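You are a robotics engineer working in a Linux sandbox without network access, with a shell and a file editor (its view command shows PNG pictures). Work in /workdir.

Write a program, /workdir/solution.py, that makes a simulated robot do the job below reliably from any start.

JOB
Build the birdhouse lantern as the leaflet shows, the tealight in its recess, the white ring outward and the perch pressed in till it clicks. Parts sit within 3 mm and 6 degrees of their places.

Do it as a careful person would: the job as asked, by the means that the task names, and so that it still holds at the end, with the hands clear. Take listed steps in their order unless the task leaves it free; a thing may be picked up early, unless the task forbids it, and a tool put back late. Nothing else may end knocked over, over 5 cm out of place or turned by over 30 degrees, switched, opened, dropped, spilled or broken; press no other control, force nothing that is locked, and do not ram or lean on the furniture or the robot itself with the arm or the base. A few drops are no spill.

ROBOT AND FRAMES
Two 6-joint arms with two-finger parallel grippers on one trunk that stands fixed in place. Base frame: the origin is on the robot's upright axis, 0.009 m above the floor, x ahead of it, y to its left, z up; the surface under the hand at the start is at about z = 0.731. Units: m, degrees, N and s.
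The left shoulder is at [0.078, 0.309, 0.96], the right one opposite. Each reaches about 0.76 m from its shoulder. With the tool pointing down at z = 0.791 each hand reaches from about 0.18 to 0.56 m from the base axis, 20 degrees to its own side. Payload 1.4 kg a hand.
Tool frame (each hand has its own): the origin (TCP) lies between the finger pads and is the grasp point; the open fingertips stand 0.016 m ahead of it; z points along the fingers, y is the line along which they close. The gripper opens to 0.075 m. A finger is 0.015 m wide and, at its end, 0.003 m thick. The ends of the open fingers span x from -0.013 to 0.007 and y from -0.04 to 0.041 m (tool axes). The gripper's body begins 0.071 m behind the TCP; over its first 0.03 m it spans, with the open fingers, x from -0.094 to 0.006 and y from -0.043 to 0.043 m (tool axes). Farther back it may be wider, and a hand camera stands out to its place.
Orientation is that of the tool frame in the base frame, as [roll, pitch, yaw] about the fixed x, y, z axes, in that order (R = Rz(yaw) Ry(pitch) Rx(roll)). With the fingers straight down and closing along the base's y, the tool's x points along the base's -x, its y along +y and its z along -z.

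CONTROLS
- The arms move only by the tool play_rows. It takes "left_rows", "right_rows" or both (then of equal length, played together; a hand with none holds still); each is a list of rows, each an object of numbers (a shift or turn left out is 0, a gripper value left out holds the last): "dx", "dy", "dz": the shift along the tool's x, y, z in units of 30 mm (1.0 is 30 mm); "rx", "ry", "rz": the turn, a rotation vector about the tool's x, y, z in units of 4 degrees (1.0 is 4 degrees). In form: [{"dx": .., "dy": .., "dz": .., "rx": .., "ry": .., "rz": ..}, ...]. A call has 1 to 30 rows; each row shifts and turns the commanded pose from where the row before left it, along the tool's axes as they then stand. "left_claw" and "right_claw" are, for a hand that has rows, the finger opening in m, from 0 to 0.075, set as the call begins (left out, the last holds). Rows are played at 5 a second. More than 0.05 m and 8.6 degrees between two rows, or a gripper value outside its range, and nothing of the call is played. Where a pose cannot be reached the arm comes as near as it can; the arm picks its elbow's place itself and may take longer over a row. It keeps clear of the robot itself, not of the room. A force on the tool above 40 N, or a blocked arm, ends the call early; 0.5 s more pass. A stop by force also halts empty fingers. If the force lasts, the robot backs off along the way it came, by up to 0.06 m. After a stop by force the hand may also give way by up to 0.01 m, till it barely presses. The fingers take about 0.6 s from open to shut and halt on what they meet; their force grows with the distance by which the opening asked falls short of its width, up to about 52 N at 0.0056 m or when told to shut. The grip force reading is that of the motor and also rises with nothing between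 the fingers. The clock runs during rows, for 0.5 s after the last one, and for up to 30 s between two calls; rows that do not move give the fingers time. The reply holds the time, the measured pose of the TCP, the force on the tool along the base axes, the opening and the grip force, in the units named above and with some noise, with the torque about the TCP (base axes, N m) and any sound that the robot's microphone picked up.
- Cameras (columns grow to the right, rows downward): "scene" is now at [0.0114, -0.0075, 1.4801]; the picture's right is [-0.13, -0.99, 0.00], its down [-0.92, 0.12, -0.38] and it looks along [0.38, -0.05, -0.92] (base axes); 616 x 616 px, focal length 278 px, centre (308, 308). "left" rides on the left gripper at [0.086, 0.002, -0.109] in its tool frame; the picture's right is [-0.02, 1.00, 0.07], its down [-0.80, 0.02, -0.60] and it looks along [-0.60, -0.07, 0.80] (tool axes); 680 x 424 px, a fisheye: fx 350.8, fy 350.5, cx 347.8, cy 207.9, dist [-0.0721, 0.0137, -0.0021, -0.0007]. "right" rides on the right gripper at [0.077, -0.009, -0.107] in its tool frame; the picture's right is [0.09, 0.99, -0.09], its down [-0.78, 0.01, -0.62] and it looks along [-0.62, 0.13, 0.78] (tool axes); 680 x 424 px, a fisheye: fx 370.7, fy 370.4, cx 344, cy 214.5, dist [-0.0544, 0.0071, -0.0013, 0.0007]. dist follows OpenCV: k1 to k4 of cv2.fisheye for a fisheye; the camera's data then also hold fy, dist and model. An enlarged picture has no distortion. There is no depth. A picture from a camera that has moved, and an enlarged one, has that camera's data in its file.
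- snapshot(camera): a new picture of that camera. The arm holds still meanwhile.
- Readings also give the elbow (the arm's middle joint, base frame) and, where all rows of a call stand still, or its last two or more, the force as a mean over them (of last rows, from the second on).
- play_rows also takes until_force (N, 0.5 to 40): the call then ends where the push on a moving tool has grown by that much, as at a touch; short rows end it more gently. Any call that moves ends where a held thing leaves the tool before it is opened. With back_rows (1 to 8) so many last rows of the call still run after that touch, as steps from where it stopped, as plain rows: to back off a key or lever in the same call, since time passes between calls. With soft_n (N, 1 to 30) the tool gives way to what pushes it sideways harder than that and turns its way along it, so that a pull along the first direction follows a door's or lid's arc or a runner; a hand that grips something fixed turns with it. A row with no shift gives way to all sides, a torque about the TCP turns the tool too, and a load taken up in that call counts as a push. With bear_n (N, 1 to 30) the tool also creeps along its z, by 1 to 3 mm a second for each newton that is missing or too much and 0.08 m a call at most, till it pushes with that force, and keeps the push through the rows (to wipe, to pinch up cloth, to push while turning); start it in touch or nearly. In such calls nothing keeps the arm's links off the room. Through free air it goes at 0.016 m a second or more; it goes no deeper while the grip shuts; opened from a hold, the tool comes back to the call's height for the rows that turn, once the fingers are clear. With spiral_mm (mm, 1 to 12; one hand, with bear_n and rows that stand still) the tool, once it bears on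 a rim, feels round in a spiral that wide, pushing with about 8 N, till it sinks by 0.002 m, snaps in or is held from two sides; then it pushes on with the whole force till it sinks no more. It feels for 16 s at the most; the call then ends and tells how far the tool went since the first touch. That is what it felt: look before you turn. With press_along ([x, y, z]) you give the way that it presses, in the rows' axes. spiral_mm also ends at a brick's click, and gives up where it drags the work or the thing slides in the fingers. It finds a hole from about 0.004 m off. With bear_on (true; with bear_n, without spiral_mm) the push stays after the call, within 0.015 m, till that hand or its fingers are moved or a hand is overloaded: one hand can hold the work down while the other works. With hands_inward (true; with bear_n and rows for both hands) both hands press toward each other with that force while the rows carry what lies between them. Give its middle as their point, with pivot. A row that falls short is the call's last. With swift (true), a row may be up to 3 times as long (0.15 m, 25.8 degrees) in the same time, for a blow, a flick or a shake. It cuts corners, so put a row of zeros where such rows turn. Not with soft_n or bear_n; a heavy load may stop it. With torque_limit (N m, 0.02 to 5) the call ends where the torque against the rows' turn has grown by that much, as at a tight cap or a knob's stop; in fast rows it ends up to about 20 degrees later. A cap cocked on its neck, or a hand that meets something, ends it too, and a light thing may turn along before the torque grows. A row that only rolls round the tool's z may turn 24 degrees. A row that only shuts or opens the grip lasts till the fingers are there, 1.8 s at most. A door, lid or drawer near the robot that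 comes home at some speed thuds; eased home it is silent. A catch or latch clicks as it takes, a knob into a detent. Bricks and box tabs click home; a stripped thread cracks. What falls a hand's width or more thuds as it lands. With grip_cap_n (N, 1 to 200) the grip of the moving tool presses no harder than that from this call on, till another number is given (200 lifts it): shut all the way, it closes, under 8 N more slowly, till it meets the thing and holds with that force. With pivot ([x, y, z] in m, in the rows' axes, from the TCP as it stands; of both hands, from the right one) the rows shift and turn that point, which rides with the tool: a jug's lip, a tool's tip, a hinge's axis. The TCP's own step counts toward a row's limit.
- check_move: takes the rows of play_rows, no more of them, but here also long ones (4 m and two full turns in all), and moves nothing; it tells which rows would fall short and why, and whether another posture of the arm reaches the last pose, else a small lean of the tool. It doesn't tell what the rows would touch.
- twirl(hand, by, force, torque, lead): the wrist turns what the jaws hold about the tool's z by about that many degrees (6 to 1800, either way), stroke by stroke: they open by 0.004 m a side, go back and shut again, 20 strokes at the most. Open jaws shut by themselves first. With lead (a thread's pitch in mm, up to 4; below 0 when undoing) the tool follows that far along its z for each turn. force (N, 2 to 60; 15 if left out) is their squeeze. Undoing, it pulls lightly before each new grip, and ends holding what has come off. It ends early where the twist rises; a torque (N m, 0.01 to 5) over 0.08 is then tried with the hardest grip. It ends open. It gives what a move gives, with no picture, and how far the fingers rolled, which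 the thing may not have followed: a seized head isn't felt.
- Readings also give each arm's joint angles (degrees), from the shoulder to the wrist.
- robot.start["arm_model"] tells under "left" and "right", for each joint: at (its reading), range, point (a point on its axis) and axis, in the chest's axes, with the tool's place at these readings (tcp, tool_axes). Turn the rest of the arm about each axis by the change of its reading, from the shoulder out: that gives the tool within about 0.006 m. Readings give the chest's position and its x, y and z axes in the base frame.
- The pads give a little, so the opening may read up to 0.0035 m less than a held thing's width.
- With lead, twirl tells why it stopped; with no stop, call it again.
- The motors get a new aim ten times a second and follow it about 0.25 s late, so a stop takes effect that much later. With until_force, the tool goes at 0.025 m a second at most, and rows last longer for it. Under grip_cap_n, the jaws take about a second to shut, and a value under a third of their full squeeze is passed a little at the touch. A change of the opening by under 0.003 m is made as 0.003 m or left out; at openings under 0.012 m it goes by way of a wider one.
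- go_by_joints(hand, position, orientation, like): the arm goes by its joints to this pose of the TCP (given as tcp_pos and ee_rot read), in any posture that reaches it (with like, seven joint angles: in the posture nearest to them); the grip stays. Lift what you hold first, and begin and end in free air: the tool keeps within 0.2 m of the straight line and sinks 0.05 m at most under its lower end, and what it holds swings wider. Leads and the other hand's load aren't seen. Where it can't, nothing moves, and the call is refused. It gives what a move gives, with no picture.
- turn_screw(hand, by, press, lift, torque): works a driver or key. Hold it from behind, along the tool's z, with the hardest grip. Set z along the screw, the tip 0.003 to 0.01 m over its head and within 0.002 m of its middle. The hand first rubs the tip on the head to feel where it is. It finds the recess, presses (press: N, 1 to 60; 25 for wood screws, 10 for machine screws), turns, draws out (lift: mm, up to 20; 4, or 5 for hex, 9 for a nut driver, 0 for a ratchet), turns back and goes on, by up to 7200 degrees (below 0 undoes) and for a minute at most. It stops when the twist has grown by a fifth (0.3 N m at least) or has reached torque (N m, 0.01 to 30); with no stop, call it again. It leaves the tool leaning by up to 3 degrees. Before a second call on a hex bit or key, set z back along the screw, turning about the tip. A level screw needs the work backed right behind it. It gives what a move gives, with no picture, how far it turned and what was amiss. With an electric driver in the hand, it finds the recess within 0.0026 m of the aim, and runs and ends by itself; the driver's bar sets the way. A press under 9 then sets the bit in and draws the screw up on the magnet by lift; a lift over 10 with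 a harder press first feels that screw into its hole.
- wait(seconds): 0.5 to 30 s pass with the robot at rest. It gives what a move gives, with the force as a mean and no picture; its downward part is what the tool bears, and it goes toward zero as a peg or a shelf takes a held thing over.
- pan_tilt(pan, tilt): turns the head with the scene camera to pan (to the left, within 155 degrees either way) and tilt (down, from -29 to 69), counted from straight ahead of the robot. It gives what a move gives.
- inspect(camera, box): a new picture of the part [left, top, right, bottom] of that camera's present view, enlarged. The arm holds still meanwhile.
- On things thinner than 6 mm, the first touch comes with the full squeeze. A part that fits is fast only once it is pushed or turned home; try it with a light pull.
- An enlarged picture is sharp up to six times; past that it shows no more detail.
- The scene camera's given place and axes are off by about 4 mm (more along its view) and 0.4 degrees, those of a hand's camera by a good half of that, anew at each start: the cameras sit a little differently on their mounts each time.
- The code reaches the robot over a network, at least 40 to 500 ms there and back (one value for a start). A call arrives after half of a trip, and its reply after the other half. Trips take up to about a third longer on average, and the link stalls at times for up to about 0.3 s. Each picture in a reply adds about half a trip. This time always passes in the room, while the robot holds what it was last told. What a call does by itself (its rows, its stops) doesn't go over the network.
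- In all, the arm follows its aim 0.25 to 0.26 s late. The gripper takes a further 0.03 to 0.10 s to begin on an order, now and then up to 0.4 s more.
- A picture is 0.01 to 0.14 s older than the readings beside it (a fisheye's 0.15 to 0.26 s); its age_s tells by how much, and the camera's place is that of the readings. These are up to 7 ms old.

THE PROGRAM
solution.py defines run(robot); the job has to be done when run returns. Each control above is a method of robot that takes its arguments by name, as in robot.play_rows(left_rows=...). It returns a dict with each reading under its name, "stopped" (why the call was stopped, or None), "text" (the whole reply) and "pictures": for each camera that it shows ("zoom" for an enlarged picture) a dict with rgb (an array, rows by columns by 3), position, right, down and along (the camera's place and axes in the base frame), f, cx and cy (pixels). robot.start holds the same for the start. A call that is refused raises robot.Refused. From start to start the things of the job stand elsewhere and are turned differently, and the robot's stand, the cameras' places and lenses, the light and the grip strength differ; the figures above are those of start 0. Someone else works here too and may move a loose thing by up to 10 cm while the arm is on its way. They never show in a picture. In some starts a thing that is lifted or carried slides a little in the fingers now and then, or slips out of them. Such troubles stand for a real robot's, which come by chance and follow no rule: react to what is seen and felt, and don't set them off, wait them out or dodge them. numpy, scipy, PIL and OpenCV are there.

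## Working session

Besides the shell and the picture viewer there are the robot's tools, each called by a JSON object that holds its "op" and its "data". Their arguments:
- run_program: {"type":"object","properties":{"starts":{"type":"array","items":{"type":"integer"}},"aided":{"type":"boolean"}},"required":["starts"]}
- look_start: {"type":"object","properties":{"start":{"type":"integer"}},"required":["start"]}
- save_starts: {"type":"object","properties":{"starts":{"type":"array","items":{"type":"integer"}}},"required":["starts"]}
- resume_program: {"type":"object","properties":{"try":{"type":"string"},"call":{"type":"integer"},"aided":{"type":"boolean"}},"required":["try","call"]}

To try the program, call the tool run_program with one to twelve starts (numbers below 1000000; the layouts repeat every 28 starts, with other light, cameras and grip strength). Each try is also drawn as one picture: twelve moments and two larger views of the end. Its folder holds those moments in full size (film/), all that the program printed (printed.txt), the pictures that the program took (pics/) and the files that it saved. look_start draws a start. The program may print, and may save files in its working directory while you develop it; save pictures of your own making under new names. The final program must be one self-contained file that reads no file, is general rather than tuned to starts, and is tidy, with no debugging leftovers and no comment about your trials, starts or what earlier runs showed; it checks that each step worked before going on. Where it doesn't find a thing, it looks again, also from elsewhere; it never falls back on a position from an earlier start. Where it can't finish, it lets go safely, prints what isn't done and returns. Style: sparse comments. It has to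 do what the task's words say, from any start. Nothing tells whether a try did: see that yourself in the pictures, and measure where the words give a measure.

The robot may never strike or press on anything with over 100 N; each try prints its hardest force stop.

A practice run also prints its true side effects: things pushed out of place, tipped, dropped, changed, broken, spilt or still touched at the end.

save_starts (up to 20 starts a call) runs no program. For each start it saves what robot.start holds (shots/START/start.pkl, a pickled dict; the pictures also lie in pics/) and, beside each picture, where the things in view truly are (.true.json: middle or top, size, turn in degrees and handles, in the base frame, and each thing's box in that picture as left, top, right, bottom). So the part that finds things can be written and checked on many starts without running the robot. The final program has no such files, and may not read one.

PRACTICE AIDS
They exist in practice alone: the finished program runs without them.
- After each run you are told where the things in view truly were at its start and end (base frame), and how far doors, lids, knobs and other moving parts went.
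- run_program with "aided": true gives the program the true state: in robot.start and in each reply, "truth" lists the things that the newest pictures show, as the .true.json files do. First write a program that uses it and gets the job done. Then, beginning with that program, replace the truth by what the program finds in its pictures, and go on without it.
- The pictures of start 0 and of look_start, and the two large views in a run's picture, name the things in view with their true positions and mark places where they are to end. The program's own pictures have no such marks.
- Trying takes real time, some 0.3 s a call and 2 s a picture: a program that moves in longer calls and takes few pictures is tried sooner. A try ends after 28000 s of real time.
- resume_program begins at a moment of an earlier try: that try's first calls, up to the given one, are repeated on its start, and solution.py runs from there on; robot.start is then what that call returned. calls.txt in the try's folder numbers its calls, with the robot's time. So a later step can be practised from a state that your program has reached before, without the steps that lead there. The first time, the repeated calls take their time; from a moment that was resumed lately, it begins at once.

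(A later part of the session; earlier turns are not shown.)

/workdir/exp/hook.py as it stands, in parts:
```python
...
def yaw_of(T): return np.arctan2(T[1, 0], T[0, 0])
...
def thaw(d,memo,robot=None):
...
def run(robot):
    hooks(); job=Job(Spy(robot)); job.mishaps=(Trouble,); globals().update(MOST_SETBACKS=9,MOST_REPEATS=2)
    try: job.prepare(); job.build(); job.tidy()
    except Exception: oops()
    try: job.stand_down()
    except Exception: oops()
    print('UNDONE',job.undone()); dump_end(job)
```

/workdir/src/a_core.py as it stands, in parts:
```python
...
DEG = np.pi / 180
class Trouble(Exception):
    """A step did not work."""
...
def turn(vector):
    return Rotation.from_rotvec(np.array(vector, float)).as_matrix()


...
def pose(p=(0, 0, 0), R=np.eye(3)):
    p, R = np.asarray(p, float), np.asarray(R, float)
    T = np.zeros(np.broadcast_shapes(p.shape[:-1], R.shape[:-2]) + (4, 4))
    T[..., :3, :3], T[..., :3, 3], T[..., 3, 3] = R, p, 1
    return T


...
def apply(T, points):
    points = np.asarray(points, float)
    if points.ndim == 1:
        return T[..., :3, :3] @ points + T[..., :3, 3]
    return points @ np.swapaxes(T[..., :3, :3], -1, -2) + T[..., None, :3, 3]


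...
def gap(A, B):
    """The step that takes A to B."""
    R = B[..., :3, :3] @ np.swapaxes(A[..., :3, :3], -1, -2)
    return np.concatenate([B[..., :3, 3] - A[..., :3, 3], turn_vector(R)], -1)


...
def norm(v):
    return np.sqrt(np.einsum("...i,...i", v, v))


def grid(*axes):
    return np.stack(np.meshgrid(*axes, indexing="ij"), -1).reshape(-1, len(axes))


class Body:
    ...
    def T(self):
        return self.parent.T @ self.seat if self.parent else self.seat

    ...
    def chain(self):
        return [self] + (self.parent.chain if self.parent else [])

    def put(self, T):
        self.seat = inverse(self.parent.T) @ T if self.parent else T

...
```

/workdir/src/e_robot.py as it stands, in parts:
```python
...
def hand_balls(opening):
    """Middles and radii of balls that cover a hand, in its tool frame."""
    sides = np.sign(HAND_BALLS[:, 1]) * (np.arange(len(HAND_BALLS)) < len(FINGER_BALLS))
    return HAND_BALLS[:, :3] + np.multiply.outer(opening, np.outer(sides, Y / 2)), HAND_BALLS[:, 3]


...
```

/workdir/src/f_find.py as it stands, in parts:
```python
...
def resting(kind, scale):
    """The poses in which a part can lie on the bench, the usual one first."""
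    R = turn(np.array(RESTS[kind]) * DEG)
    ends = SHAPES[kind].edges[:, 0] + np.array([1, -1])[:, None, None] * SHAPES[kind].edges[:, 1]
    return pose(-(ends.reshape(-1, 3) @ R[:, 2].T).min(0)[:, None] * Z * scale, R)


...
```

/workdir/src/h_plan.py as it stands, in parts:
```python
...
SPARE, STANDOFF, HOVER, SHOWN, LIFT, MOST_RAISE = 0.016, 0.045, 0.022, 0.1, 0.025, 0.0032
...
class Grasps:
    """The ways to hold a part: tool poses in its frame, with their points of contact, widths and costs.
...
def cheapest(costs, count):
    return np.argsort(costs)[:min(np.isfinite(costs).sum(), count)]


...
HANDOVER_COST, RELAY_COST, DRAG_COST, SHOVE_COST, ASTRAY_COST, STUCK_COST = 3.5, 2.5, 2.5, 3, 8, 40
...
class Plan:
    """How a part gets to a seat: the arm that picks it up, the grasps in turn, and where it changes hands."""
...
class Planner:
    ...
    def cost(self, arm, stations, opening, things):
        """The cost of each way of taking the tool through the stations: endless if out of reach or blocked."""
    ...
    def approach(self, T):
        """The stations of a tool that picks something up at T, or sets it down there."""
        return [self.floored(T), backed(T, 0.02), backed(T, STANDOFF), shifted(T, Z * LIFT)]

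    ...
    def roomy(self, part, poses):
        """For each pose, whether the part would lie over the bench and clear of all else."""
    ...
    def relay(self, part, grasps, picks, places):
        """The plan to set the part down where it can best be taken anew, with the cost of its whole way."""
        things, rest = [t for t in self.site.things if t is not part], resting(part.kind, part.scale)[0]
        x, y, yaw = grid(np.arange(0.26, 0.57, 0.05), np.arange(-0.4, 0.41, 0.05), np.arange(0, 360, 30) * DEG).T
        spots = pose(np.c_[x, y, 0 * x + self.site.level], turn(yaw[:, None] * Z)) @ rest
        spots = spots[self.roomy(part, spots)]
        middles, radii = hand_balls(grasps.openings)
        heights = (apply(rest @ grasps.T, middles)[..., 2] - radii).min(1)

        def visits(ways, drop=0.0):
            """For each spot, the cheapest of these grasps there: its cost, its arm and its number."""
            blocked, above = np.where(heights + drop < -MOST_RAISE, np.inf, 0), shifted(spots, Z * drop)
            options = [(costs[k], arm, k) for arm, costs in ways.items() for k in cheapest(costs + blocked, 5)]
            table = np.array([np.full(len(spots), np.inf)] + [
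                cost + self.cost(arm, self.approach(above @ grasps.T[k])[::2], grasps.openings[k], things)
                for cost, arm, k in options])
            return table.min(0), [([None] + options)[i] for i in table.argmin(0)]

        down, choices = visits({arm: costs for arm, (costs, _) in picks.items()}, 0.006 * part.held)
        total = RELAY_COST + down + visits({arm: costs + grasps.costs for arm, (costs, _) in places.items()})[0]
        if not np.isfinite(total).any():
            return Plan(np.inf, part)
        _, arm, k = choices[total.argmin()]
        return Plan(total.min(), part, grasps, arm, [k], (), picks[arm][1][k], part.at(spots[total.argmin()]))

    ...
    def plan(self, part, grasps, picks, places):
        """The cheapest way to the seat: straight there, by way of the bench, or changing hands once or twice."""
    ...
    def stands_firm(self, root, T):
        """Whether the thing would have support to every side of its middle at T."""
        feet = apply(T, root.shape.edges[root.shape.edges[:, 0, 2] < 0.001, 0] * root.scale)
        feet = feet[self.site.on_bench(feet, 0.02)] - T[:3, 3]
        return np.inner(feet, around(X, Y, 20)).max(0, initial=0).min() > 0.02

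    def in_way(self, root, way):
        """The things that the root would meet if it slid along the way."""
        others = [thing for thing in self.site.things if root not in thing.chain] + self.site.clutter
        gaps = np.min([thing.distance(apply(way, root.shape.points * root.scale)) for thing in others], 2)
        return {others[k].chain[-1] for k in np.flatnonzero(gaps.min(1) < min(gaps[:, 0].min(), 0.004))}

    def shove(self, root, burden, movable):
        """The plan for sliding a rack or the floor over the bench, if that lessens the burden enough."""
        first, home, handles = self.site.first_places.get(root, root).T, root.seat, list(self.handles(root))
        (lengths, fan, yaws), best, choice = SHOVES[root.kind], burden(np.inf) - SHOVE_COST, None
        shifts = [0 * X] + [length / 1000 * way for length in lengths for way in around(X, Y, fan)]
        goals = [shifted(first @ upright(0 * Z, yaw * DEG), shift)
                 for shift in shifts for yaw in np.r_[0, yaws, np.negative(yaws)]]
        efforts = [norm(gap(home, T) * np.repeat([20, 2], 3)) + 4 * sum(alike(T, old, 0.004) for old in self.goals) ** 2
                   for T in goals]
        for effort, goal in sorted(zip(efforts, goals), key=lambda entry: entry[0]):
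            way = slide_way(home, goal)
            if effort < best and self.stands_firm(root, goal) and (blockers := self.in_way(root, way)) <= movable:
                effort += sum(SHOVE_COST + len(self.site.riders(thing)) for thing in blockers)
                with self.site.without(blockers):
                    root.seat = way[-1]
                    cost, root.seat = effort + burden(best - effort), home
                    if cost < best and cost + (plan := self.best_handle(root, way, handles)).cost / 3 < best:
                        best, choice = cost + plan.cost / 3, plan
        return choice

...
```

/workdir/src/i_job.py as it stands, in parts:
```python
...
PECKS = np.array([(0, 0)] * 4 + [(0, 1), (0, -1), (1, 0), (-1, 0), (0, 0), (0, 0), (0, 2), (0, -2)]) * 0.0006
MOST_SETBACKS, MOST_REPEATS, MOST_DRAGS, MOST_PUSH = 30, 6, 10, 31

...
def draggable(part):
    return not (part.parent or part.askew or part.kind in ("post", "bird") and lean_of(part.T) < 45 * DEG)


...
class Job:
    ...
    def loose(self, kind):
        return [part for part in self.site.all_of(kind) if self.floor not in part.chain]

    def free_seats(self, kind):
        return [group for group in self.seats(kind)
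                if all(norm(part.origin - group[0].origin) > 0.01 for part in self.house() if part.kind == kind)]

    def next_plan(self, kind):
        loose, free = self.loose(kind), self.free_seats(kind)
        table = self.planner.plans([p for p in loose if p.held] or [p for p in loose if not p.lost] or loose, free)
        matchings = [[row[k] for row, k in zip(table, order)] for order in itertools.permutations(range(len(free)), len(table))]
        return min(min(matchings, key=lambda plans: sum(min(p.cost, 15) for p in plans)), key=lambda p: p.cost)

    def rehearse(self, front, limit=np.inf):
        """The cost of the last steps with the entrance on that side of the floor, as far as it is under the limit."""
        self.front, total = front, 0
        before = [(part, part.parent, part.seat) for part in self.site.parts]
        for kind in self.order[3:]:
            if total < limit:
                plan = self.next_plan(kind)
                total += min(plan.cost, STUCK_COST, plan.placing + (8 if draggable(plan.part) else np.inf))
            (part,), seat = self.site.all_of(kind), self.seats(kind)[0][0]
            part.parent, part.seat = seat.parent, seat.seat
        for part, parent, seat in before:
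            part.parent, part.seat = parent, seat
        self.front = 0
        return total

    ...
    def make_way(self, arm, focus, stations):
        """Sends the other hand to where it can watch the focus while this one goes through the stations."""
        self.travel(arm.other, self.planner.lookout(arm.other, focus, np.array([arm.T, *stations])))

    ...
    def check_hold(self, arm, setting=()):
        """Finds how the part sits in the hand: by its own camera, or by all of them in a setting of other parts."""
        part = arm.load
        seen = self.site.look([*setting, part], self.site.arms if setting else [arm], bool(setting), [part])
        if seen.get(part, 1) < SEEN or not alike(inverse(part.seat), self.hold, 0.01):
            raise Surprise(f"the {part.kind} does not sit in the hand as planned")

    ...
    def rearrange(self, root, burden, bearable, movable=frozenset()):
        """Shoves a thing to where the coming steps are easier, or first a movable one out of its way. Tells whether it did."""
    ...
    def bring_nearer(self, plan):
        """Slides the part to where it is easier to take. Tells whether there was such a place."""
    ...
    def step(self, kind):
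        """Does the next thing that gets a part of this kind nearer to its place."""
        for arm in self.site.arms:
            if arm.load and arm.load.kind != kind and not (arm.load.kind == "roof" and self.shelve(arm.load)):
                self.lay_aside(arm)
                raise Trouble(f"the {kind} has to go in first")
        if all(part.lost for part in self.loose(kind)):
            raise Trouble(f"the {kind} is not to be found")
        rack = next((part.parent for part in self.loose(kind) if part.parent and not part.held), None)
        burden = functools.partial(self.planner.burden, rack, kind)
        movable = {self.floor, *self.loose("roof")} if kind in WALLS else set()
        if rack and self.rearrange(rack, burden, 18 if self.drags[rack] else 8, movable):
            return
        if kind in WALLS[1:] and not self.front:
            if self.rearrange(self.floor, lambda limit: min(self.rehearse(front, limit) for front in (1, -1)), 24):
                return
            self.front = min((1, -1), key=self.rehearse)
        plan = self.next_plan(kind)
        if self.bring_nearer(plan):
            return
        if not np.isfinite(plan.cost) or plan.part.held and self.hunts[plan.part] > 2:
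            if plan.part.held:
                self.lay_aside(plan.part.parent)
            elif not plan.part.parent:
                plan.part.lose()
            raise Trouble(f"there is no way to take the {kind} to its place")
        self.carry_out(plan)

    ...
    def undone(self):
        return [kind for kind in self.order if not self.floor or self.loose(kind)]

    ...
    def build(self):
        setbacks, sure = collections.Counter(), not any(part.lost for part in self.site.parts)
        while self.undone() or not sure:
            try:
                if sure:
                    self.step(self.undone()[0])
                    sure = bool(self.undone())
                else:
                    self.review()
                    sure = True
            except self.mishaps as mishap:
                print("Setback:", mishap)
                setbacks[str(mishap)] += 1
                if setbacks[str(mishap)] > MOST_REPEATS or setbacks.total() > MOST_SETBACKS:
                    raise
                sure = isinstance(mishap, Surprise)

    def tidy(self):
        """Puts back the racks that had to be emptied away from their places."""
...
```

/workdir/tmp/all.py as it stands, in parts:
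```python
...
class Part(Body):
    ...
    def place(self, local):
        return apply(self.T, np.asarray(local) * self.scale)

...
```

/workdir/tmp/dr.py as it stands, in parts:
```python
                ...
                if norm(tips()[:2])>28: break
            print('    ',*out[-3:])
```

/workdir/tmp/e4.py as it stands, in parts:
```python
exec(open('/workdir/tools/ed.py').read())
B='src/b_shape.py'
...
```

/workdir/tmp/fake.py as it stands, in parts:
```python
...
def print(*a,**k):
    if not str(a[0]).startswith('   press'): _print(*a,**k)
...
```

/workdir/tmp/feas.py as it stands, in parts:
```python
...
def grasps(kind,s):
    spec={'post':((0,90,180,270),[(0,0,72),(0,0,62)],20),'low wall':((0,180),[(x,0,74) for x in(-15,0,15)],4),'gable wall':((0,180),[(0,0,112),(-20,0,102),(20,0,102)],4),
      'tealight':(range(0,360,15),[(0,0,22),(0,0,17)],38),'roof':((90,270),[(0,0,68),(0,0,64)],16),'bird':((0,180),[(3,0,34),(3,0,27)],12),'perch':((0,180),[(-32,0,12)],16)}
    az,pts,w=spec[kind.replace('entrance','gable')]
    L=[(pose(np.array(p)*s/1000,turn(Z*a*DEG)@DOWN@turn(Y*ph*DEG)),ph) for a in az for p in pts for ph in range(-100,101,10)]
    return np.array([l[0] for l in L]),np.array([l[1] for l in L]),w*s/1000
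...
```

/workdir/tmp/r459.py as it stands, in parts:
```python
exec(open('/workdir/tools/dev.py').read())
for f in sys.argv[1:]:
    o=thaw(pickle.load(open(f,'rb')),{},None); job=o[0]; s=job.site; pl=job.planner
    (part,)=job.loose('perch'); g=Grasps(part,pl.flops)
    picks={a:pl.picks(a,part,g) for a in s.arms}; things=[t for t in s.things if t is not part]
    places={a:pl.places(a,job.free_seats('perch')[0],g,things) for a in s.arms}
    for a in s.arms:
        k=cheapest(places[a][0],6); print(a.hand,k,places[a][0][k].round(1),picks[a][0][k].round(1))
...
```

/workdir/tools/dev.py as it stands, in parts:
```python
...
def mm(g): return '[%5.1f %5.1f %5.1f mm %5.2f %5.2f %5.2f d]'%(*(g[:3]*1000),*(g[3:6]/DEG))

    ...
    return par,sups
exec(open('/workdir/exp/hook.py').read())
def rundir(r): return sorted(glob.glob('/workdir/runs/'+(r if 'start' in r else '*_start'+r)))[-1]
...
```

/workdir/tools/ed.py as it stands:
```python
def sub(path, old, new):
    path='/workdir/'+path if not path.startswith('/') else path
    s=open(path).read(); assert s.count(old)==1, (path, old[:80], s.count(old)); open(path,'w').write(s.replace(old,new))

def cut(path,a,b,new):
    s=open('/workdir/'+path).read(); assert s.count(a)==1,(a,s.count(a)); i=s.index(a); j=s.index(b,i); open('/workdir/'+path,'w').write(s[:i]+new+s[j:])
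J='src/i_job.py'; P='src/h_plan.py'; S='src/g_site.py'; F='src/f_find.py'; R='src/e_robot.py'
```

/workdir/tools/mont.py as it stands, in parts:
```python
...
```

```bash
cd /workdir && python3 - <<'E'
exec(open('tools/ed.py').read())
sub(P,"self.approach(above @ grasps.T[k])[::2], grasps.openings[k], things)","self.approach(above @ grasps.T[k]), grasps.openings[k], things)")
sub(P,'''        if not np.isfinite(total).any():
            return Plan(np.inf, part)''','''        total += 3 * sum(norm(spots[:, :3, 3] - old[:3, 3]) < 0.01 for old in self.goals)
        if not np.isfinite(total).any():
            return Plan(np.inf, part)''')
sub(J,'''        part = arm.load
        self.make_way(arm, place.origin, [place.T @ self.hold])''','''        part = arm.load
        self.planner.goals.append(place.T)
        self.make_way(arm, place.origin, [place.T @ self.hold])''')
sub(J,"MOST_SETBACKS, MOST_REPEATS, MOST_DRAGS, MOST_PUSH = 30, 6, 10, 31","MOST_STEPS, MOST_REPEATS, MOST_DRAGS, MOST_PUSH = 90, 6, 10, 31")
sub(J,'''        while self.undone() or not sure:
            try:''','''        for _ in range(MOST_STEPS):
            if sure and not self.undone():
                return
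            try:''')
sub(J," or setbacks.total() > MOST_SETBACKS:",":")
sub(J,'''                sure = isinstance(mishap, Surprise)
''','''                sure = isinstance(mishap, Surprise)
        raise Trouble("the work does not come to an end")
''')
sub('exp/hook.py',"MOST_SETBACKS=9,","MOST_STEPS=45,")
E
time python3 tmp/r459.py runs/072_start459/job903.pkl | tail -1; sed -n 1,22p runs/072_start474/log.txt | cut -c1-150; sed -i "s/^for d in .*/for d in sys.argv[1:]:/; s/\[:6\]:/[:14]:/; s/out\[-3:\]/out[-8:]/" tmp/dr.py; python3 tmp/dr.py 072_start446 072_start474 072_start459 072_start470
```

```text
right [] [] []
DRAG c17 tealight left [-120.    0.] 8N
  grip c19 0.0 mm 43.3 N
 L1 c23 sl tea74 l[-2.3 2.7 2.6 | -3.1 -0.4 0.5] r[-1.6 4.0 -0.9 | 0.0 0.0 0.2] tea[1.2 0.4 -1.1 | 0.0 -0.0 -3.0]
 L2 c27 sl tea72 l[0.0 1.8 -0.7 | -0.2 0.1 0.4] tea[1.4 0.3 -0.5 | 0.0 -0.0 -0.5]
 L3 c37 sl tea72 l[-0.7 -2.5 -2.1 | -0.4 0.2 -0.4] tea[0.7 -0.2 -0.7 | 0.0 -0.0 -1.3]
 L4 c42 sl tea72 l[1.0 1.9 1.4 | 0.1 -0.2 0.5] tea[0.1 -0.1 -0.2 | 0.0 -0.0 -0.8]
HUNT c61 tealight / 4 6 82 None [734. 185. 753.] lean 0  2s
dragged [-44.8 -0.6 -2.5 | 0.0 -0.0 -1.0]
DRAG c61 tealight left [-60.   0.] 8N
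  grip c63 0.0 mm 43.2 N
 L5 c67 sl tea75 l[2.0 -1.2 -0.7 | -0.2 -0.2 0.0] tea[0.5 0.5 -1.1 | 0.0 -0.0 -0.9]
 L6 c72 sl tea76 l[-1.9 -0.7 0.2 | -0.1 0.0 -0.5] tea[-1.7 -0.5 0.9 | 0.0 -0.0 -1.5]
 L7 c81 sl tea77 l[0.6 2.8 -1.0 | 0.3 -0.0 0.3] tea[0.4 -0.7 -0.0 | 0.0 -0.0 0.3]
 L8 c86 sl tea77 tea[-1.0 -0.5 0.3 | 0.0 -0.0 0.2]
 L9 c97 sl tea77 tea[1.6 0.3 -0.1 | 0.0 0.0 0.6]
 L10 c102 sl tea78 tea[-0.3 -0.2 0.0 | 0.0 0.0 -0.3]
dragged [-44.6 -1.2 0.0 | 0.0 -0.0 -1.8]
PLAN c121 t349 cpu96 tealight 4.3 left [[0.0, 0.0, 18.0]] pitch 40 40 skew 0/0 slide 0.003 [0. 0.] 
 L11 c127 sl tea73 l[0.9 2.6 -0.4 | 0.5 -0.1 0.2] tea[0.5 0.1 -0.3 | 0.0 -0.0 -1.0]
 L12 c129 l tea71
  grip c133 36.1 mm 7.7 N
 L13 c135 l tea*69 tea*[-3.8 -0.5 0.2 | 0.4 -0.3 -0.2]
072_start446 [-120.    0.] 8N [-92.3 -3.2 5. q [  -6.   82.  -45. -104.    5.   61.] lead [-24.   4. -54.]
     [10, 8, 6] f[-9, 1, 4] [9, 9, 3] f[-2, 0, 1] [6, 9, -2] f[-1, 1, 2] [7, 8, -4] f[-9, 2, 7] [7, 9, -5] f[2, -1, 4] [7, 9, -7] f[-6, 1, 8] [8, 9, -9] f[-5, 0, 12] [-82, 6, -8] f[3, 0, 12]
072_start446 [-26.  15.] 8N [-21.8 6.7 0.2 q [-15.  65. -27. -80.  -4. -83.] lead [-27.   4. -35.]
     [3, -12, -1] f[4, -1, 4] [3, -11, -3] f[0, -1, 8] [3, -11, -4] f[-4, 1, 9] [3, -11, -5] f[-6, 1, 12] [-11, -3, -5] f[5, -2, 9] [-12, -4, 14] f[0, 0, -1] [-12, -5, 14] f[1, 0, -2] [-592, 357, 256] f[0, 2, 2]
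072_start474 [-120.    0.] 8N [-44.8 -0.6 -2 q [ -7.  83. -49. -96.   8.  63.] lead [-26.   5. -52.]
     [11, 11, -7] f[-4, 0, 10] [12, 13, 12] f[-2, 0, -1] [9, 11, 10] f[7, 0, -3] [11, 10, 14] f[-6, 1, 2] [11, 11, 12] f[0, 0, 2] [8, 10, 0] f[-5, 1, 2] [10, 9, 3] f[-6, 0, 2] [9, 9, 1] f[4, -1, 0]
072_start474 [-60.   0.] 8N [-44.6 -1.2 0. q [ -4.  75. -43. -80.  -4.  82.] lead [-26.   6. -40.]
     [14, 7, 14] f[4, 0, -2] [11, 4, 11] f[-2, 1, 0] [9, 4, 10] f[2, 0, -1] [9, 3, 10] f[-4, 0, 0] [7, 3, 5] f[-5, 0, 3] [10, 3, 4] f[-6, 1, 1] [8, 4, 2] f[2, 0, 0] [8, 4, 0] f[-6, 1, 2]
072_start459 [ -90. -156.] 8N [0.7 -25.9 -3. q [-20.  80. -53. -77.  23.  59.] lead [-26.   8. -40.]
     [8, 10, 0] f[7, -3, 0] [7, 9, 1] f[7, -2, -3] [6, 10, 0] f[8, -2, 0] [5, 11, -3] f[-7, 2, 4] [5, 10, -4] f[-2, 2, 6] [5, 10, -5] f[-2, 1, 9] [6, 10, -7] f[-6, 1, 13] [-85, -119, -21] f[4, 6, 8]
072_start459 [ -90. -156.] 8N [-79.0 -146.7  q [-23.  80. -50. -82.  25.  65.] lead [-26.   9. -43.]
     [7, 9, 0] f[2, -1, 1] [9, 8, 4] f[-7, 3, 2] [7, 10, -2] f[-3, 1, 2] [7, 10, -3] f[-3, 1, 5] [8, 9, -5] f[-4, 2, 8] [8, 9, -6] f[-6, 3, 11] [10, 10, -7] f[0, -1, 11] [-76, -143, -6] f[4, 0, 10]
072_start470 [-90.   0.] 8N [-73.9 -6.1 -0 q [ 14.  75. -39. -88.  -7.  78.] lead [-25.  -2. -42.]
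     [7, 8, 3] f[0, 1, 1] [8, 10, 2] f[-6, -1, 2] [6, 9, -1] f[-4, -1, 3] [6, 10, -3] f[-1, 0, 5] [7, 9, -4] f[-6, -2, 7] [7, 9, -6] f[-2, 0, 10] [8, 10, -7] f[-7, -1, 12] [-63, 8, -7] f[2, 0, 11]Traceback (most recent call last):
  File "/workdir/tmp/r459.py", line 11, in <module>
    p=job.next_plan('perch'); print(p.cost,p.seat.parent,mm(gap(part.T,p.seat.T)))
                                           ^^^^^^^^^^^^^
AttributeError: 'NoneType' object has no attribute 'parent'

real	0m2.088s
user	0m1.926s
sys	0m0.121s
```

```bash
cd /workdir && cat > tmp/r459.py <<'E'
exec(open('/workdir/tools/dev.py').read())
for f in sys.argv[1:]:
    o=thaw(pickle.load(open(f,'rb')),{},None); job=o[0]; s=job.site; pl=job.planner
    (part,)=job.loose('perch'); g=Grasps(part,pl.flops)
    picks={a:pl.picks(a,part,g) for a in s.arms}; things=[t for t in s.things if t is not part]
    places={a:pl.places(a,job.free_seats('perch')[0],g,things) for a in s.arms}
    print((part.middle*1000).round(),yaw_of(part.T)/DEG)
    for a in s.arms:
        k=cheapest(places[a][0],16); print(a.hand,'places',k,places[a][0][k].round(1))
        k=cheapest(picks[a][0],16); print(a.hand,'picks',k,picks[a][0][k].round(1))
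    t=time.time(); p=job.next_plan('perch'); print(p.cost,p.seat and mm(gap(part.T,p.seat.T)),time.time()-t)
    Job.drag=lambda s,arm,root,T,shift,f:print('DRAG',arm.hand,shift,f)
    print(job.bring_nearer(p),time.time()-t)
E
python3 tmp/r459.py runs/072_start459/job903.pkl; ls runs/072_start459/film
```

```text
[ 324. -184.  739.] 1.4397472998189034
left places [ 5 41 40  4  3 39] [0.9 0.9 0.9 0.9 2.2 2.2]
left picks [65 64] [1.7 3.3]
right places [] []
right picks [65 66 64] [10.4 10.9 12.6]
inf None 0.8040144443511963
False 16.453288316726685
00_0s.png
01_79s.png
02_159s.png
03_216s.png
04_299s.png
05_411s.png
06_612s.png
07_841s.png
08_1050s.png
09_1200s.png
10_1444s.png
11_1560s.png
```

View /workdir/runs/072_start459/film.png

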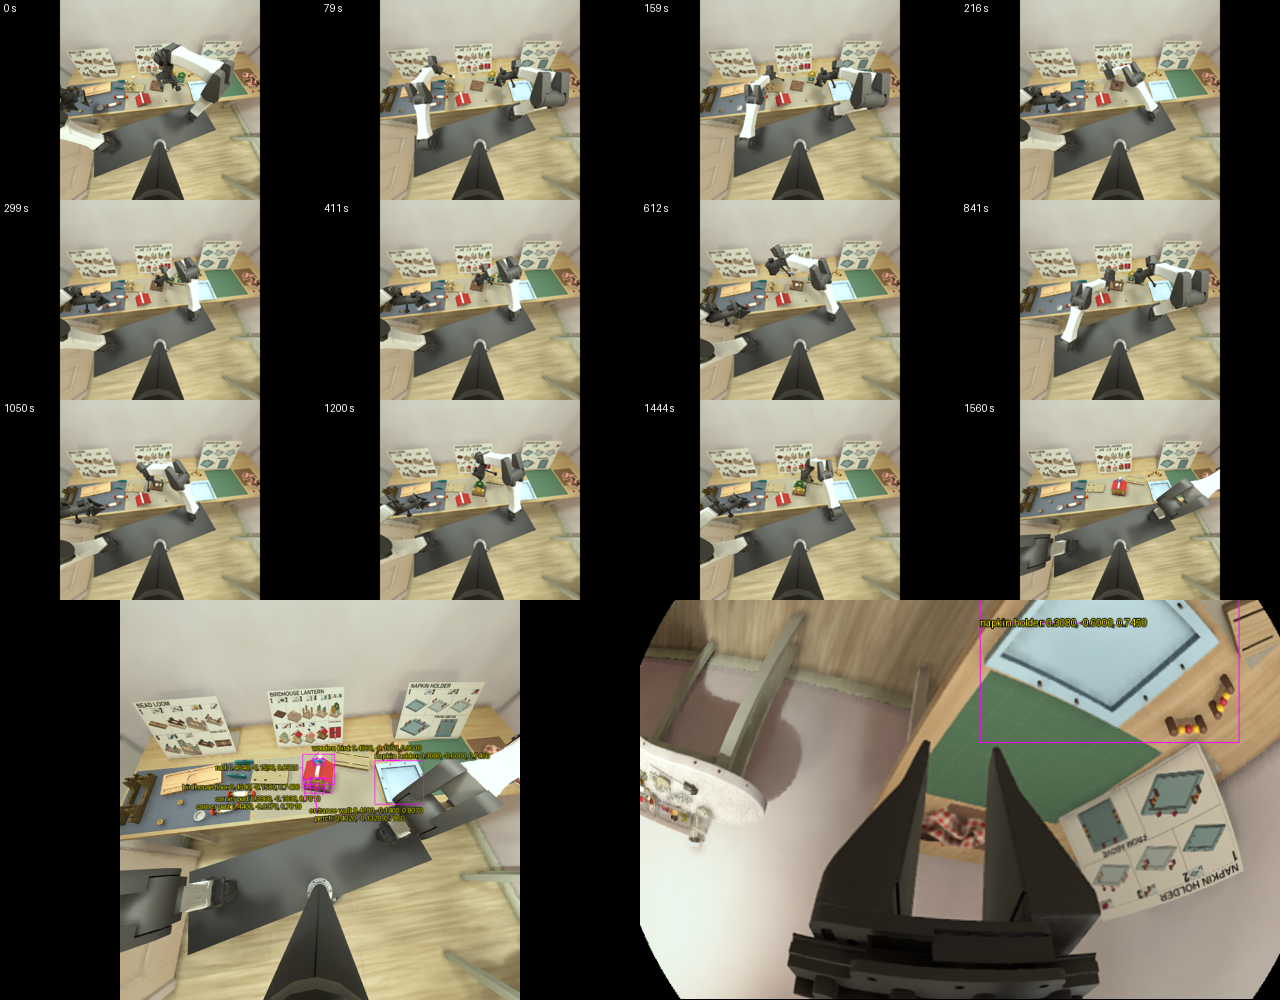

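```bash
cd /workdir && cat > tmp/r459b.py <<'E'
exec(open('/workdir/tools/dev.py').read())
for f in sys.argv[1:]:
    o=thaw(pickle.load(open(f,'rb')),{},None); job=o[0]; s=job.site; pl=job.planner
    (part,)=job.loose('perch'); g=Grasps(part,pl.flops)
    picks={a:pl.picks(a,part,g)[0] for a in s.arms}; things=[t for t in s.things if t is not part]
    places={a:pl.places(a,job.free_seats('perch')[0],g,things)[0] for a in s.arms}
    rest=resting(part.kind, part.scale)[0]
    middles, radii = hand_balls(g.openings); heights = (apply(rest @ g.T, middles)[..., 2] - radii).min(1); ok=np.flatnonzero(heights>-MOST_RAISE); print(ok)
    for st,ys in ((.05,30),(.025,15)):
        t=time.time()
        x, y, yaw = grid(np.arange(0.21, 0.67, st), np.arange(-0.5, 0.51, st), np.arange(0, 360, ys) * DEG).T
        spots = pose(np.c_[x, y, 0 * x + s.level], turn(yaw[:, None] * Z)) @ rest
        spots = spots[pl.roomy(part, spots)]; print(len(x),len(spots),time.time()-t)
        opts=[(a,k) for a in s.arms for k in ok]
        V=np.array([pl.cost(a,pl.approach(spots@g.T[k]),g.openings[k],things) for a,k in opts]); print(time.time()-t,np.isfinite(V).sum(1))
        pk=np.array([picks[a][k] for a,k in opts]); pc=np.array([places[a][k] for a,k in opts])
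        down=(pk[:,None]+V).min(0); need=(pc[:,None]+V).min(0); tot=down+need
        print('single',np.sort(tot)[:8].round(1),np.isfinite(tot).sum())
        via=(V+need).min(1); tot2=down+(via[:,None]+V).min(0)+2.5; print('double',np.sort(tot2)[:8].round(1),np.isfinite(tot2).sum())
E
python3 tmp/r459b.py runs/072_start459/job903.pkl; grep -h "PLAN.*perch.*RELAY" runs/0[67]*/log.txt | awk '{print $6}' | tr '\n' ' '; grep "PLAN.*perch" runs/072_start470/log.txt
```

```text
[ 5  6  7  8  9 10 11 12 59 60 61 62 63 64 65 66]
2520 333 0.05198979377746582
1.7343437671661377 [ 0 13 17 13  9  9  4  4  0 20 20 14 10  4  5  4  0 59 62 58 55 56 51 33  0 66 57 48 39 38 35 18]
single [inf inf inf inf inf inf inf inf] 0
double [inf inf inf inf inf inf inf inf] 0
18696 2491 0.3695640563964844
11.378170013427734 [  0 112 125 116  88  51  29  24   0 104 104  84  66  51  38  24   0 469 465 437 408 388 366 220   0 469 407 383 359 358 321 207]
single [inf inf inf inf inf inf inf inf] 0
double [inf inf inf inf inf inf inf inf] 0
6.8 7.0 6.8 4.5 6.6 4.6 5.9 7.2 5.4 4.7 5.0 5.5 5.1 6.9 7.4 5.0 5.4 4.9 6.3 4.6 11.2 7.5 6.2 11.1 13.4 7.0 18.8 8.4 4.8 7.8 7.1 7.1 7.1 15.8 PLAN c651 t1492 cpu261 perch 15.8 right [[-30.0, 0.0, 0.0]] pitch 10 10 skew 0/0 slide 0.0 [ 460. -250.] RELAY
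PLAN c675 t1530 cpu263 perch 2.1 right [[-30.0, 0.0, 0.0]] pitch 40 40 skew 0/0 slide 0 [ 0. -2.] 
```

```bash
cd /workdir && python3 - <<'E'
exec(open('tools/ed.py').read())
sub(J,'''        if self.bring_nearer(plan):
            return
''','''        if self.bring_nearer(plan):
            return
        if plan.cost > 24 and self.rearrange(self.floor, lambda _: min(self.next_plan(kind).cost, STUCK_COST), 24):
            return
''')
sub(P,'''            if effort < best and self.stands_firm(root, goal) and (blockers := self.in_way(root, way)) <= movable:''','''            if handles and effort < best and self.stands_firm(root, goal) and (blockers := self.in_way(root, way)) <= movable:''')
E
cat > tmp/r459c.py <<'E'
exec(open('/workdir/tools/dev.py').read())
o=thaw(pickle.load(open(sys.argv[1],'rb')),{},None); job=o[0]; s=job.site; pl=job.planner; t=time.time()
def shove(s,p): print("SHOVE",p.arm.hand,p.part.kind,p.cost,mm(gap(p.part.chain[-1].T,p.seat.T)),time.time()-t); p.part.chain[-1].put(p.seat.T); s.step('perch')
Job.shove=shove
Job.carry_out=lambda s,p:print(p.cost,p.arm.hand,p.holds,p.seat.parent)
job.step('perch')
E
python3 tmp/r459c.py runs/072_start459/job903.pkl
```

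```text
SHOVE right gable wall 0.0 [-8.2 2.6 0.0 | 0.0 0.0 20.5] 36.19523477554321
13.179912758963585 left [np.int64(65)] <__main__.Part object at 0x7fe389260e20>
```

```bash
cd /workdir && python3 - <<'E'
exec(open('tools/ed.py').read())
sub(J,"plan.placing + (8 if draggable(plan.part) else np.inf))",'plan.placing + (8 if draggable(plan.part) and kind != "perch" else np.inf))')
E
awk 'length>130' src/*.py; sed -n '/L13 /,/L52 /p' runs/072_start454/log.txt | cut -c1-175
```

```text
 L13 c107 sl posR97 pos92 pos98 pos96 pos97 l[0.7 -0.9 -1.1 | -0.2 0.1 -0.0] pos[-0.2 0.4 0.1 | -0.0 -0.1 -1.8]
 L14 c109 l pos94 l[0.7 1.3 0.3 | 0.2 -0.1 0.2]
  grip c113 18.9 mm 50.9 N
 L15 c115 l pos*97 pos*[-1.0 0.1 0.5 | 0.6 -0.4 -0.2]
 L16 c119 slr flo96 tea83 pos*96 l[5.8 2.2 -4.2 | 0.5 -0.2 0.4] r[6.8 3.5 2.4 | 1.0 -1.5 0.4] flo[1.5 -0.1 -3.1 | 0.0 -0.0 0.1] pos*[0.4 -0.1 -0.2 | -0.1 1.1 -0.1]
   miss [-7.3, -1.6, 17.6] [-1.7, 0.4, 0.9] [0, 3, -1]
 L17 c124 slr flo96 tea86 pos*95 l[1.3 2.0 0.1 | 0.1 0.0 0.2] pos*[-0.1 0.1 0.4 | -0.1 -0.1 -0.0]
   miss [-2.3, -0.7, 6.4] [0.1, -0.0, 0.2] [0, -2, 0]
  !c127 stopped in row 5 (left hand): the force on the tool changed by as much as was asked; the commanded pose now lies on the row's line, as far along as the tool got
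 L18 c131 lr flo89 tea78 pos*95 pos*[-0.2 -0.1 -0.5 | -0.2 0.2 -0.2]
   miss [0.6, 0.7, 1.0] [-0.1, 0.1, 0.3] [0, 0, 3]
 L19 c136 slr flo97 tea84 pos*95 pos*[0.2 0.0 0.5 | 0.0 0.0 0.3]
   miss [1.2, -0.0, 2.9] [-0.4, 0.2, -0.2] [0, 0, -3]
  !c143 stopped in row 5 (left hand): the force on the tool changed by as much as was asked; the commanded pose now lies on the row's line, as far along as the tool got
 L20 c147 lr flo90 tea77 pos*96 pos*[0.3 0.4 -0.5 | 0.0 -0.0 0.0]
   miss [0.0, 2.3, 1.3] [0.3, -0.3, -0.1] [0, 1, 1]
 L21 c154 slr flo98 tea84 pos*95 pos*[-0.0 0.1 0.3 | -0.1 0.0 -0.2]
   miss [-0.5, 1.3, 6.6] [0.1, 0.0, 0.3] [-1, 2, 0]
  !c159 stopped in row 5 (left hand): the force on the tool changed by as much as was asked; the commanded pose now lies on the row's line, as far along as the tool got
 L22 c163 lr flo89 tea78 pos*95 pos*[-0.3 -0.1 -0.2 | -0.0 -0.1 -0.0]
   miss [0.2, 0.4, 0.7] [0.1, -0.0, 0.3] [-1, 1, 8]
 L23 c168 slr flo97 tea85 pos*95 pos*[0.3 -0.1 0.2 | -0.1 0.2 0.1]
   miss [0.3, -0.3, 2.6] [-0.2, 0.1, 0.4] [0, -1, -3]
  !c175 stopped in row 6 (left hand): the force on the tool changed by as much as was asked; the commanded pose now lies on the row's line, as far along as the tool got
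 L24 c179 lr flo88 tea75 pos*95 l[-0.3 -1.4 1.4 | -0.2 -0.1 -0.3] pos*[-0.2 0.3 -0.2 | -0.2 -0.1 -0.2]
   miss [0.0, 0.1, 0.4] [-0.1, 0.1, 0.4] [0, -1, 1]
 L25 c186 slr flo97 tea84 pos*96 l[-1.2 -2.0 0.7 | -0.1 -0.0 -0.3] pos*[0.1 -0.2 -0.0 | 0.2 0.1 0.4]
   miss [2.1, 1.7, 6.4] [0.1, -0.2, -0.8] [1, 0, -1]
  !c193 stopped in row 5 (left hand): the force on the tool changed by as much as was asked; the commanded pose now lies on the row's line, as far along as the tool got
 L26 c197 lr flo89 tea77 pos*95 pos*[-0.1 0.2 0.1 | 0.0 -0.1 -0.1]
   miss [-1.5, 1.4, 1.3] [0.1, -0.1, 0.2] [1, -2, 3]
 L27 c203 slr flo97 tea85 pos*94 pos*[0.1 -0.1 0.1 | -0.1 0.0 0.0]
   miss [-1.1, 0.1, 5.0] [0.0, -0.1, 0.4] [1, -2, -2]
  !c210 stopped in row 6 (left hand): the force on the tool changed by as much as was asked; the commanded pose now lies on the row's line, as far along as the tool got
 L28 c214 lr flo89 tea76 pos*95 pos*[-0.0 0.0 -0.1 | 0.0 0.1 -0.1]
   miss [-1.3, 1.7, 1.3] [0.4, 0.0, 0.2] [1, -1, 2]
 L29 c219 slr flo97 tea84 pos*93 pos*[0.1 -0.1 0.1 | 0.1 -0.0 0.3]
   miss [-0.8, -0.4, 4.0] [0.1, 0.1, -0.1] [-1, 1, -2]
  !c226 stopped in row 6 (left hand): the force on the tool changed by as much as was asked; the commanded pose now lies on the row's line, as far along as the tool got
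 L30 c230 lr flo88 tea75 pos*94 l[0.3 -0.6 1.4 | -0.2 -0.1 -0.0] pos*[0.0 0.3 -0.4 | -0.1 -0.0 -0.1]
   miss [0.0, 0.4, 0.7] [-0.2, 0.3, 0.5] [0, -3, 4]
 L31 c235 slr flo97 tea83 pos*95 l[-1.2 -1.8 0.1 | -0.0 0.0 -0.3] pos*[0.1 -0.0 0.2 | 0.0 0.1 -0.0]
   miss [3.0, 0.9, 4.1] [0.1, -0.3, -0.4] [1, 0, 0]
  !c242 stopped in row 6 (left hand): the force on the tool changed by as much as was asked; the commanded pose now lies on the row's line, as far along as the tool got
 L32 c246 lr flo89 tea79 pos*97 l[1.2 0.7 1.3 | -0.1 -0.1 0.4] pos*[-0.2 0.3 0.1 | -0.0 -0.1 -0.1]
   miss [-0.9, 0.3, 0.4] [-0.1, -0.2, 0.1] [0, 0, 5]
 L33 c253 slr flo97 tea85 pos*95 l[1.5 1.9 0.3 | 0.0 -0.0 0.3] pos*[-0.1 -0.2 -0.2 | -0.2 0.1 -0.1]
   miss [-1.0, -1.6, 5.0] [-0.3, 0.0, 0.7] [-1, -2, -1]
  !c260 stopped in row 5 (left hand): the force on the tool changed by as much as was asked; the commanded pose now lies on the row's line, as far along as the tool got
 L34 c264 lr flo89 tea76 pos*95 pos*[0.2 0.1 -0.0 | 0.1 0.0 -0.0]
   miss [1.3, -0.9, 1.4] [-0.2, -0.1, -0.3] [0, 0, 2]
 L35 c271 slr flo97 tea85 pos*95 pos*[0.3 -0.3 0.4 | 0.0 0.2 0.2]
   miss [0.6, -0.6, 4.7] [-0.1, 0.2, -0.4] [-2, 3, -1]
  !c278 stopped in row 7 (left hand): the force on the tool changed by as much as was asked; the commanded pose now lies on the row's line, as far along as the tool got
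 L36 c282 lr flo89 tea79 pos*95 pos*[-0.2 0.5 -0.5 | 0.1 0.0 0.0]
   miss [0.2, 0.4, 0.7] [0.1, 0.0, 0.1] [-1, 0, 8]
 L37 c288 slr flo97 tea84 pos*95 pos*[0.5 -0.3 0.2 | -0.0 0.0 0.1]
   miss [0.2, -0.0, 4.7] [-0.0, -0.0, 0.1] [-1, 0, -1]
  !c295 stopped in row 6 (left hand): the force on the tool changed by as much as was asked; the commanded pose now lies on the row's line, as far along as the tool got
 L38 c299 lr flo90 tea77 pos*95 pos*[-0.5 0.0 -0.3 | -0.0 0.1 -0.3]
   miss [-0.1, 3.1, 1.3] [0.1, -0.1, 0.2] [-1, 0, 2]
 L39 c306 slr flo98 tea84 pos*94 pos*[-0.2 -0.4 0.2 | -0.0 0.1 0.3]
   miss [0.6, -2.3, 3.2] [-0.4, 0.3, -0.6] [0, 2, -1]
 L40 c315 lr flo90 tea79 pos*94 pos*[0.3 0.3 0.1 | 0.0 0.0 -0.1]
   miss [-0.0, -0.5, -4.8] [0.1, -0.1, -0.2] [1, -2, 1]
 L41 c318 lr flo89 tea80 pos*96 pos*[-0.3 0.2 -0.3 | -0.1 -0.1 -0.1]
   miss [-0.3, -0.2, -9.6] [-0.0, -0.1, 0.0] [1, -2, 3]
 L42 c322 lr flo88 pos97 tea81 pos[0.3 0.2 0.3 | 0.2 0.2 -0.0]
PLAN c322 t614 cpu66 post 1.9 left [[0.0, 0.0, 68.0]] pitch 50 50 skew 0/0 slide 0 [ 49. -41.] 
 L43 c326 sl posR97 pos98 pos94 pos98 l[1.0 2.4 1.2 | 0.3 -0.2 0.7] pos[0.5 -0.1 0.2 | 0.1 -0.1 -1.6]
 L44 c328 l pos98 l[-0.9 -2.1 -0.1 | -0.3 0.1 -0.3]
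  grip c331 18.9 mm 51.2 N
 L45 c333 l pos*90 pos*[-7.2 0.3 -0.5 | 1.1 -1.2 1.4]
 L46 c337 slr flo97 pos96 tea79 pos*93 l[1.4 1.8 -2.4 | 0.3 -0.1 0.1] pos*[0.5 1.0 -0.5 | -3.0 1.4 -2.3]
   miss [6.6, -3.2, 18.7] [-0.3, -2.4, 3.5] [-4, -1, -1]
 L47 c343 slr flo98 pos96 tea77 pos*96 pos*[-0.5 -0.3 -0.2 | 0.1 0.1 -0.1]
   miss [-2.4, -0.4, 8.0] [-0.1, 0.4, -0.1] [6, 2, 0]
 L48 c352 lr flo93 pos97 tea71 pos*93 pos*[0.4 -0.2 -0.1 | 0.1 0.2 0.1]
   miss [-0.1, -0.6, -3.1] [-0.0, -0.0, -0.1] [-2, -1, 0]
 L49 c355 lr flo92 pos98 tea74 pos*93 pos*[-0.5 -0.0 -0.0 | 0.0 -0.1 -0.1]
   miss [-0.6, -0.2, -10.0] [0.2, -0.2, -0.3] [0, 0, 2]
 L50 c359 lr flo93 pos94 pos96 tea78 pos[0.6 -0.5 0.1 | 0.5 -0.3 -0.2]
PLAN c359 t681 cpu70 post 4.2 right [[0.0, 0.0, 54.0]] pitch 60 60 skew 0/0 slide 0 [-49. -41.] 
 L51 c365 sr posR57 pos89 pos96 r[2.7 1.3 4.2 | 0.1 -1.6 0.6] posR[-1.1 5.3 0.5 | 0.0 -0.0 -1.4] pos[-5.3 -1.9 0.2 | -0.7 -0.2 -13.5]
Setback: the post rack is not where it was
PLAN c375 t708 cpu73 post 5.7 right [[0.0, 0.0, 68.0]] pitch 70 70 skew 0/0 slide 0 [-49.  41.] 
 L52 c381 sr posR94 pos65 pos96 r[-5.9 6.9 -0.0 | 1.0 0.8 1.6] pos[0.1 0.6 0.1 | -0.3 0.2 6.2]
```

```bash
cd /workdir && cat tools/fake.sh tools/brief.sh; ls tmp/*.txt | tail -20; (tools/fake.sh > tmp/fake_v16.txt 2>&1; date)
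```

```text
#!/bin/bash
cd /workdir; python3 tmp/fake.py $(seq 0 13) "$@" > tmp/o1 2>&1 & python3 tmp/fake.py $(seq 14 27) "$@" > tmp/o2 2>&1; wait; cat tmp/o1 tmp/o2
sed -E 's/ [tplegrb]( [tplegrb])* / /g; s/ sl[12]\)/)/g; s/ [a-z]{2}:[lr]>*[12]\.[0-9]\([^)]*\)//g'
tmp/fake_all.txt
tmp/o1.txt
tmp/per_new.txt
tmp/per_old.txt
tmp/s1.txt
tmp/s2.txt
Still running in the background as job /tmp/bash_jobs.1000/3f35984ddce5 (pid 4401).
```

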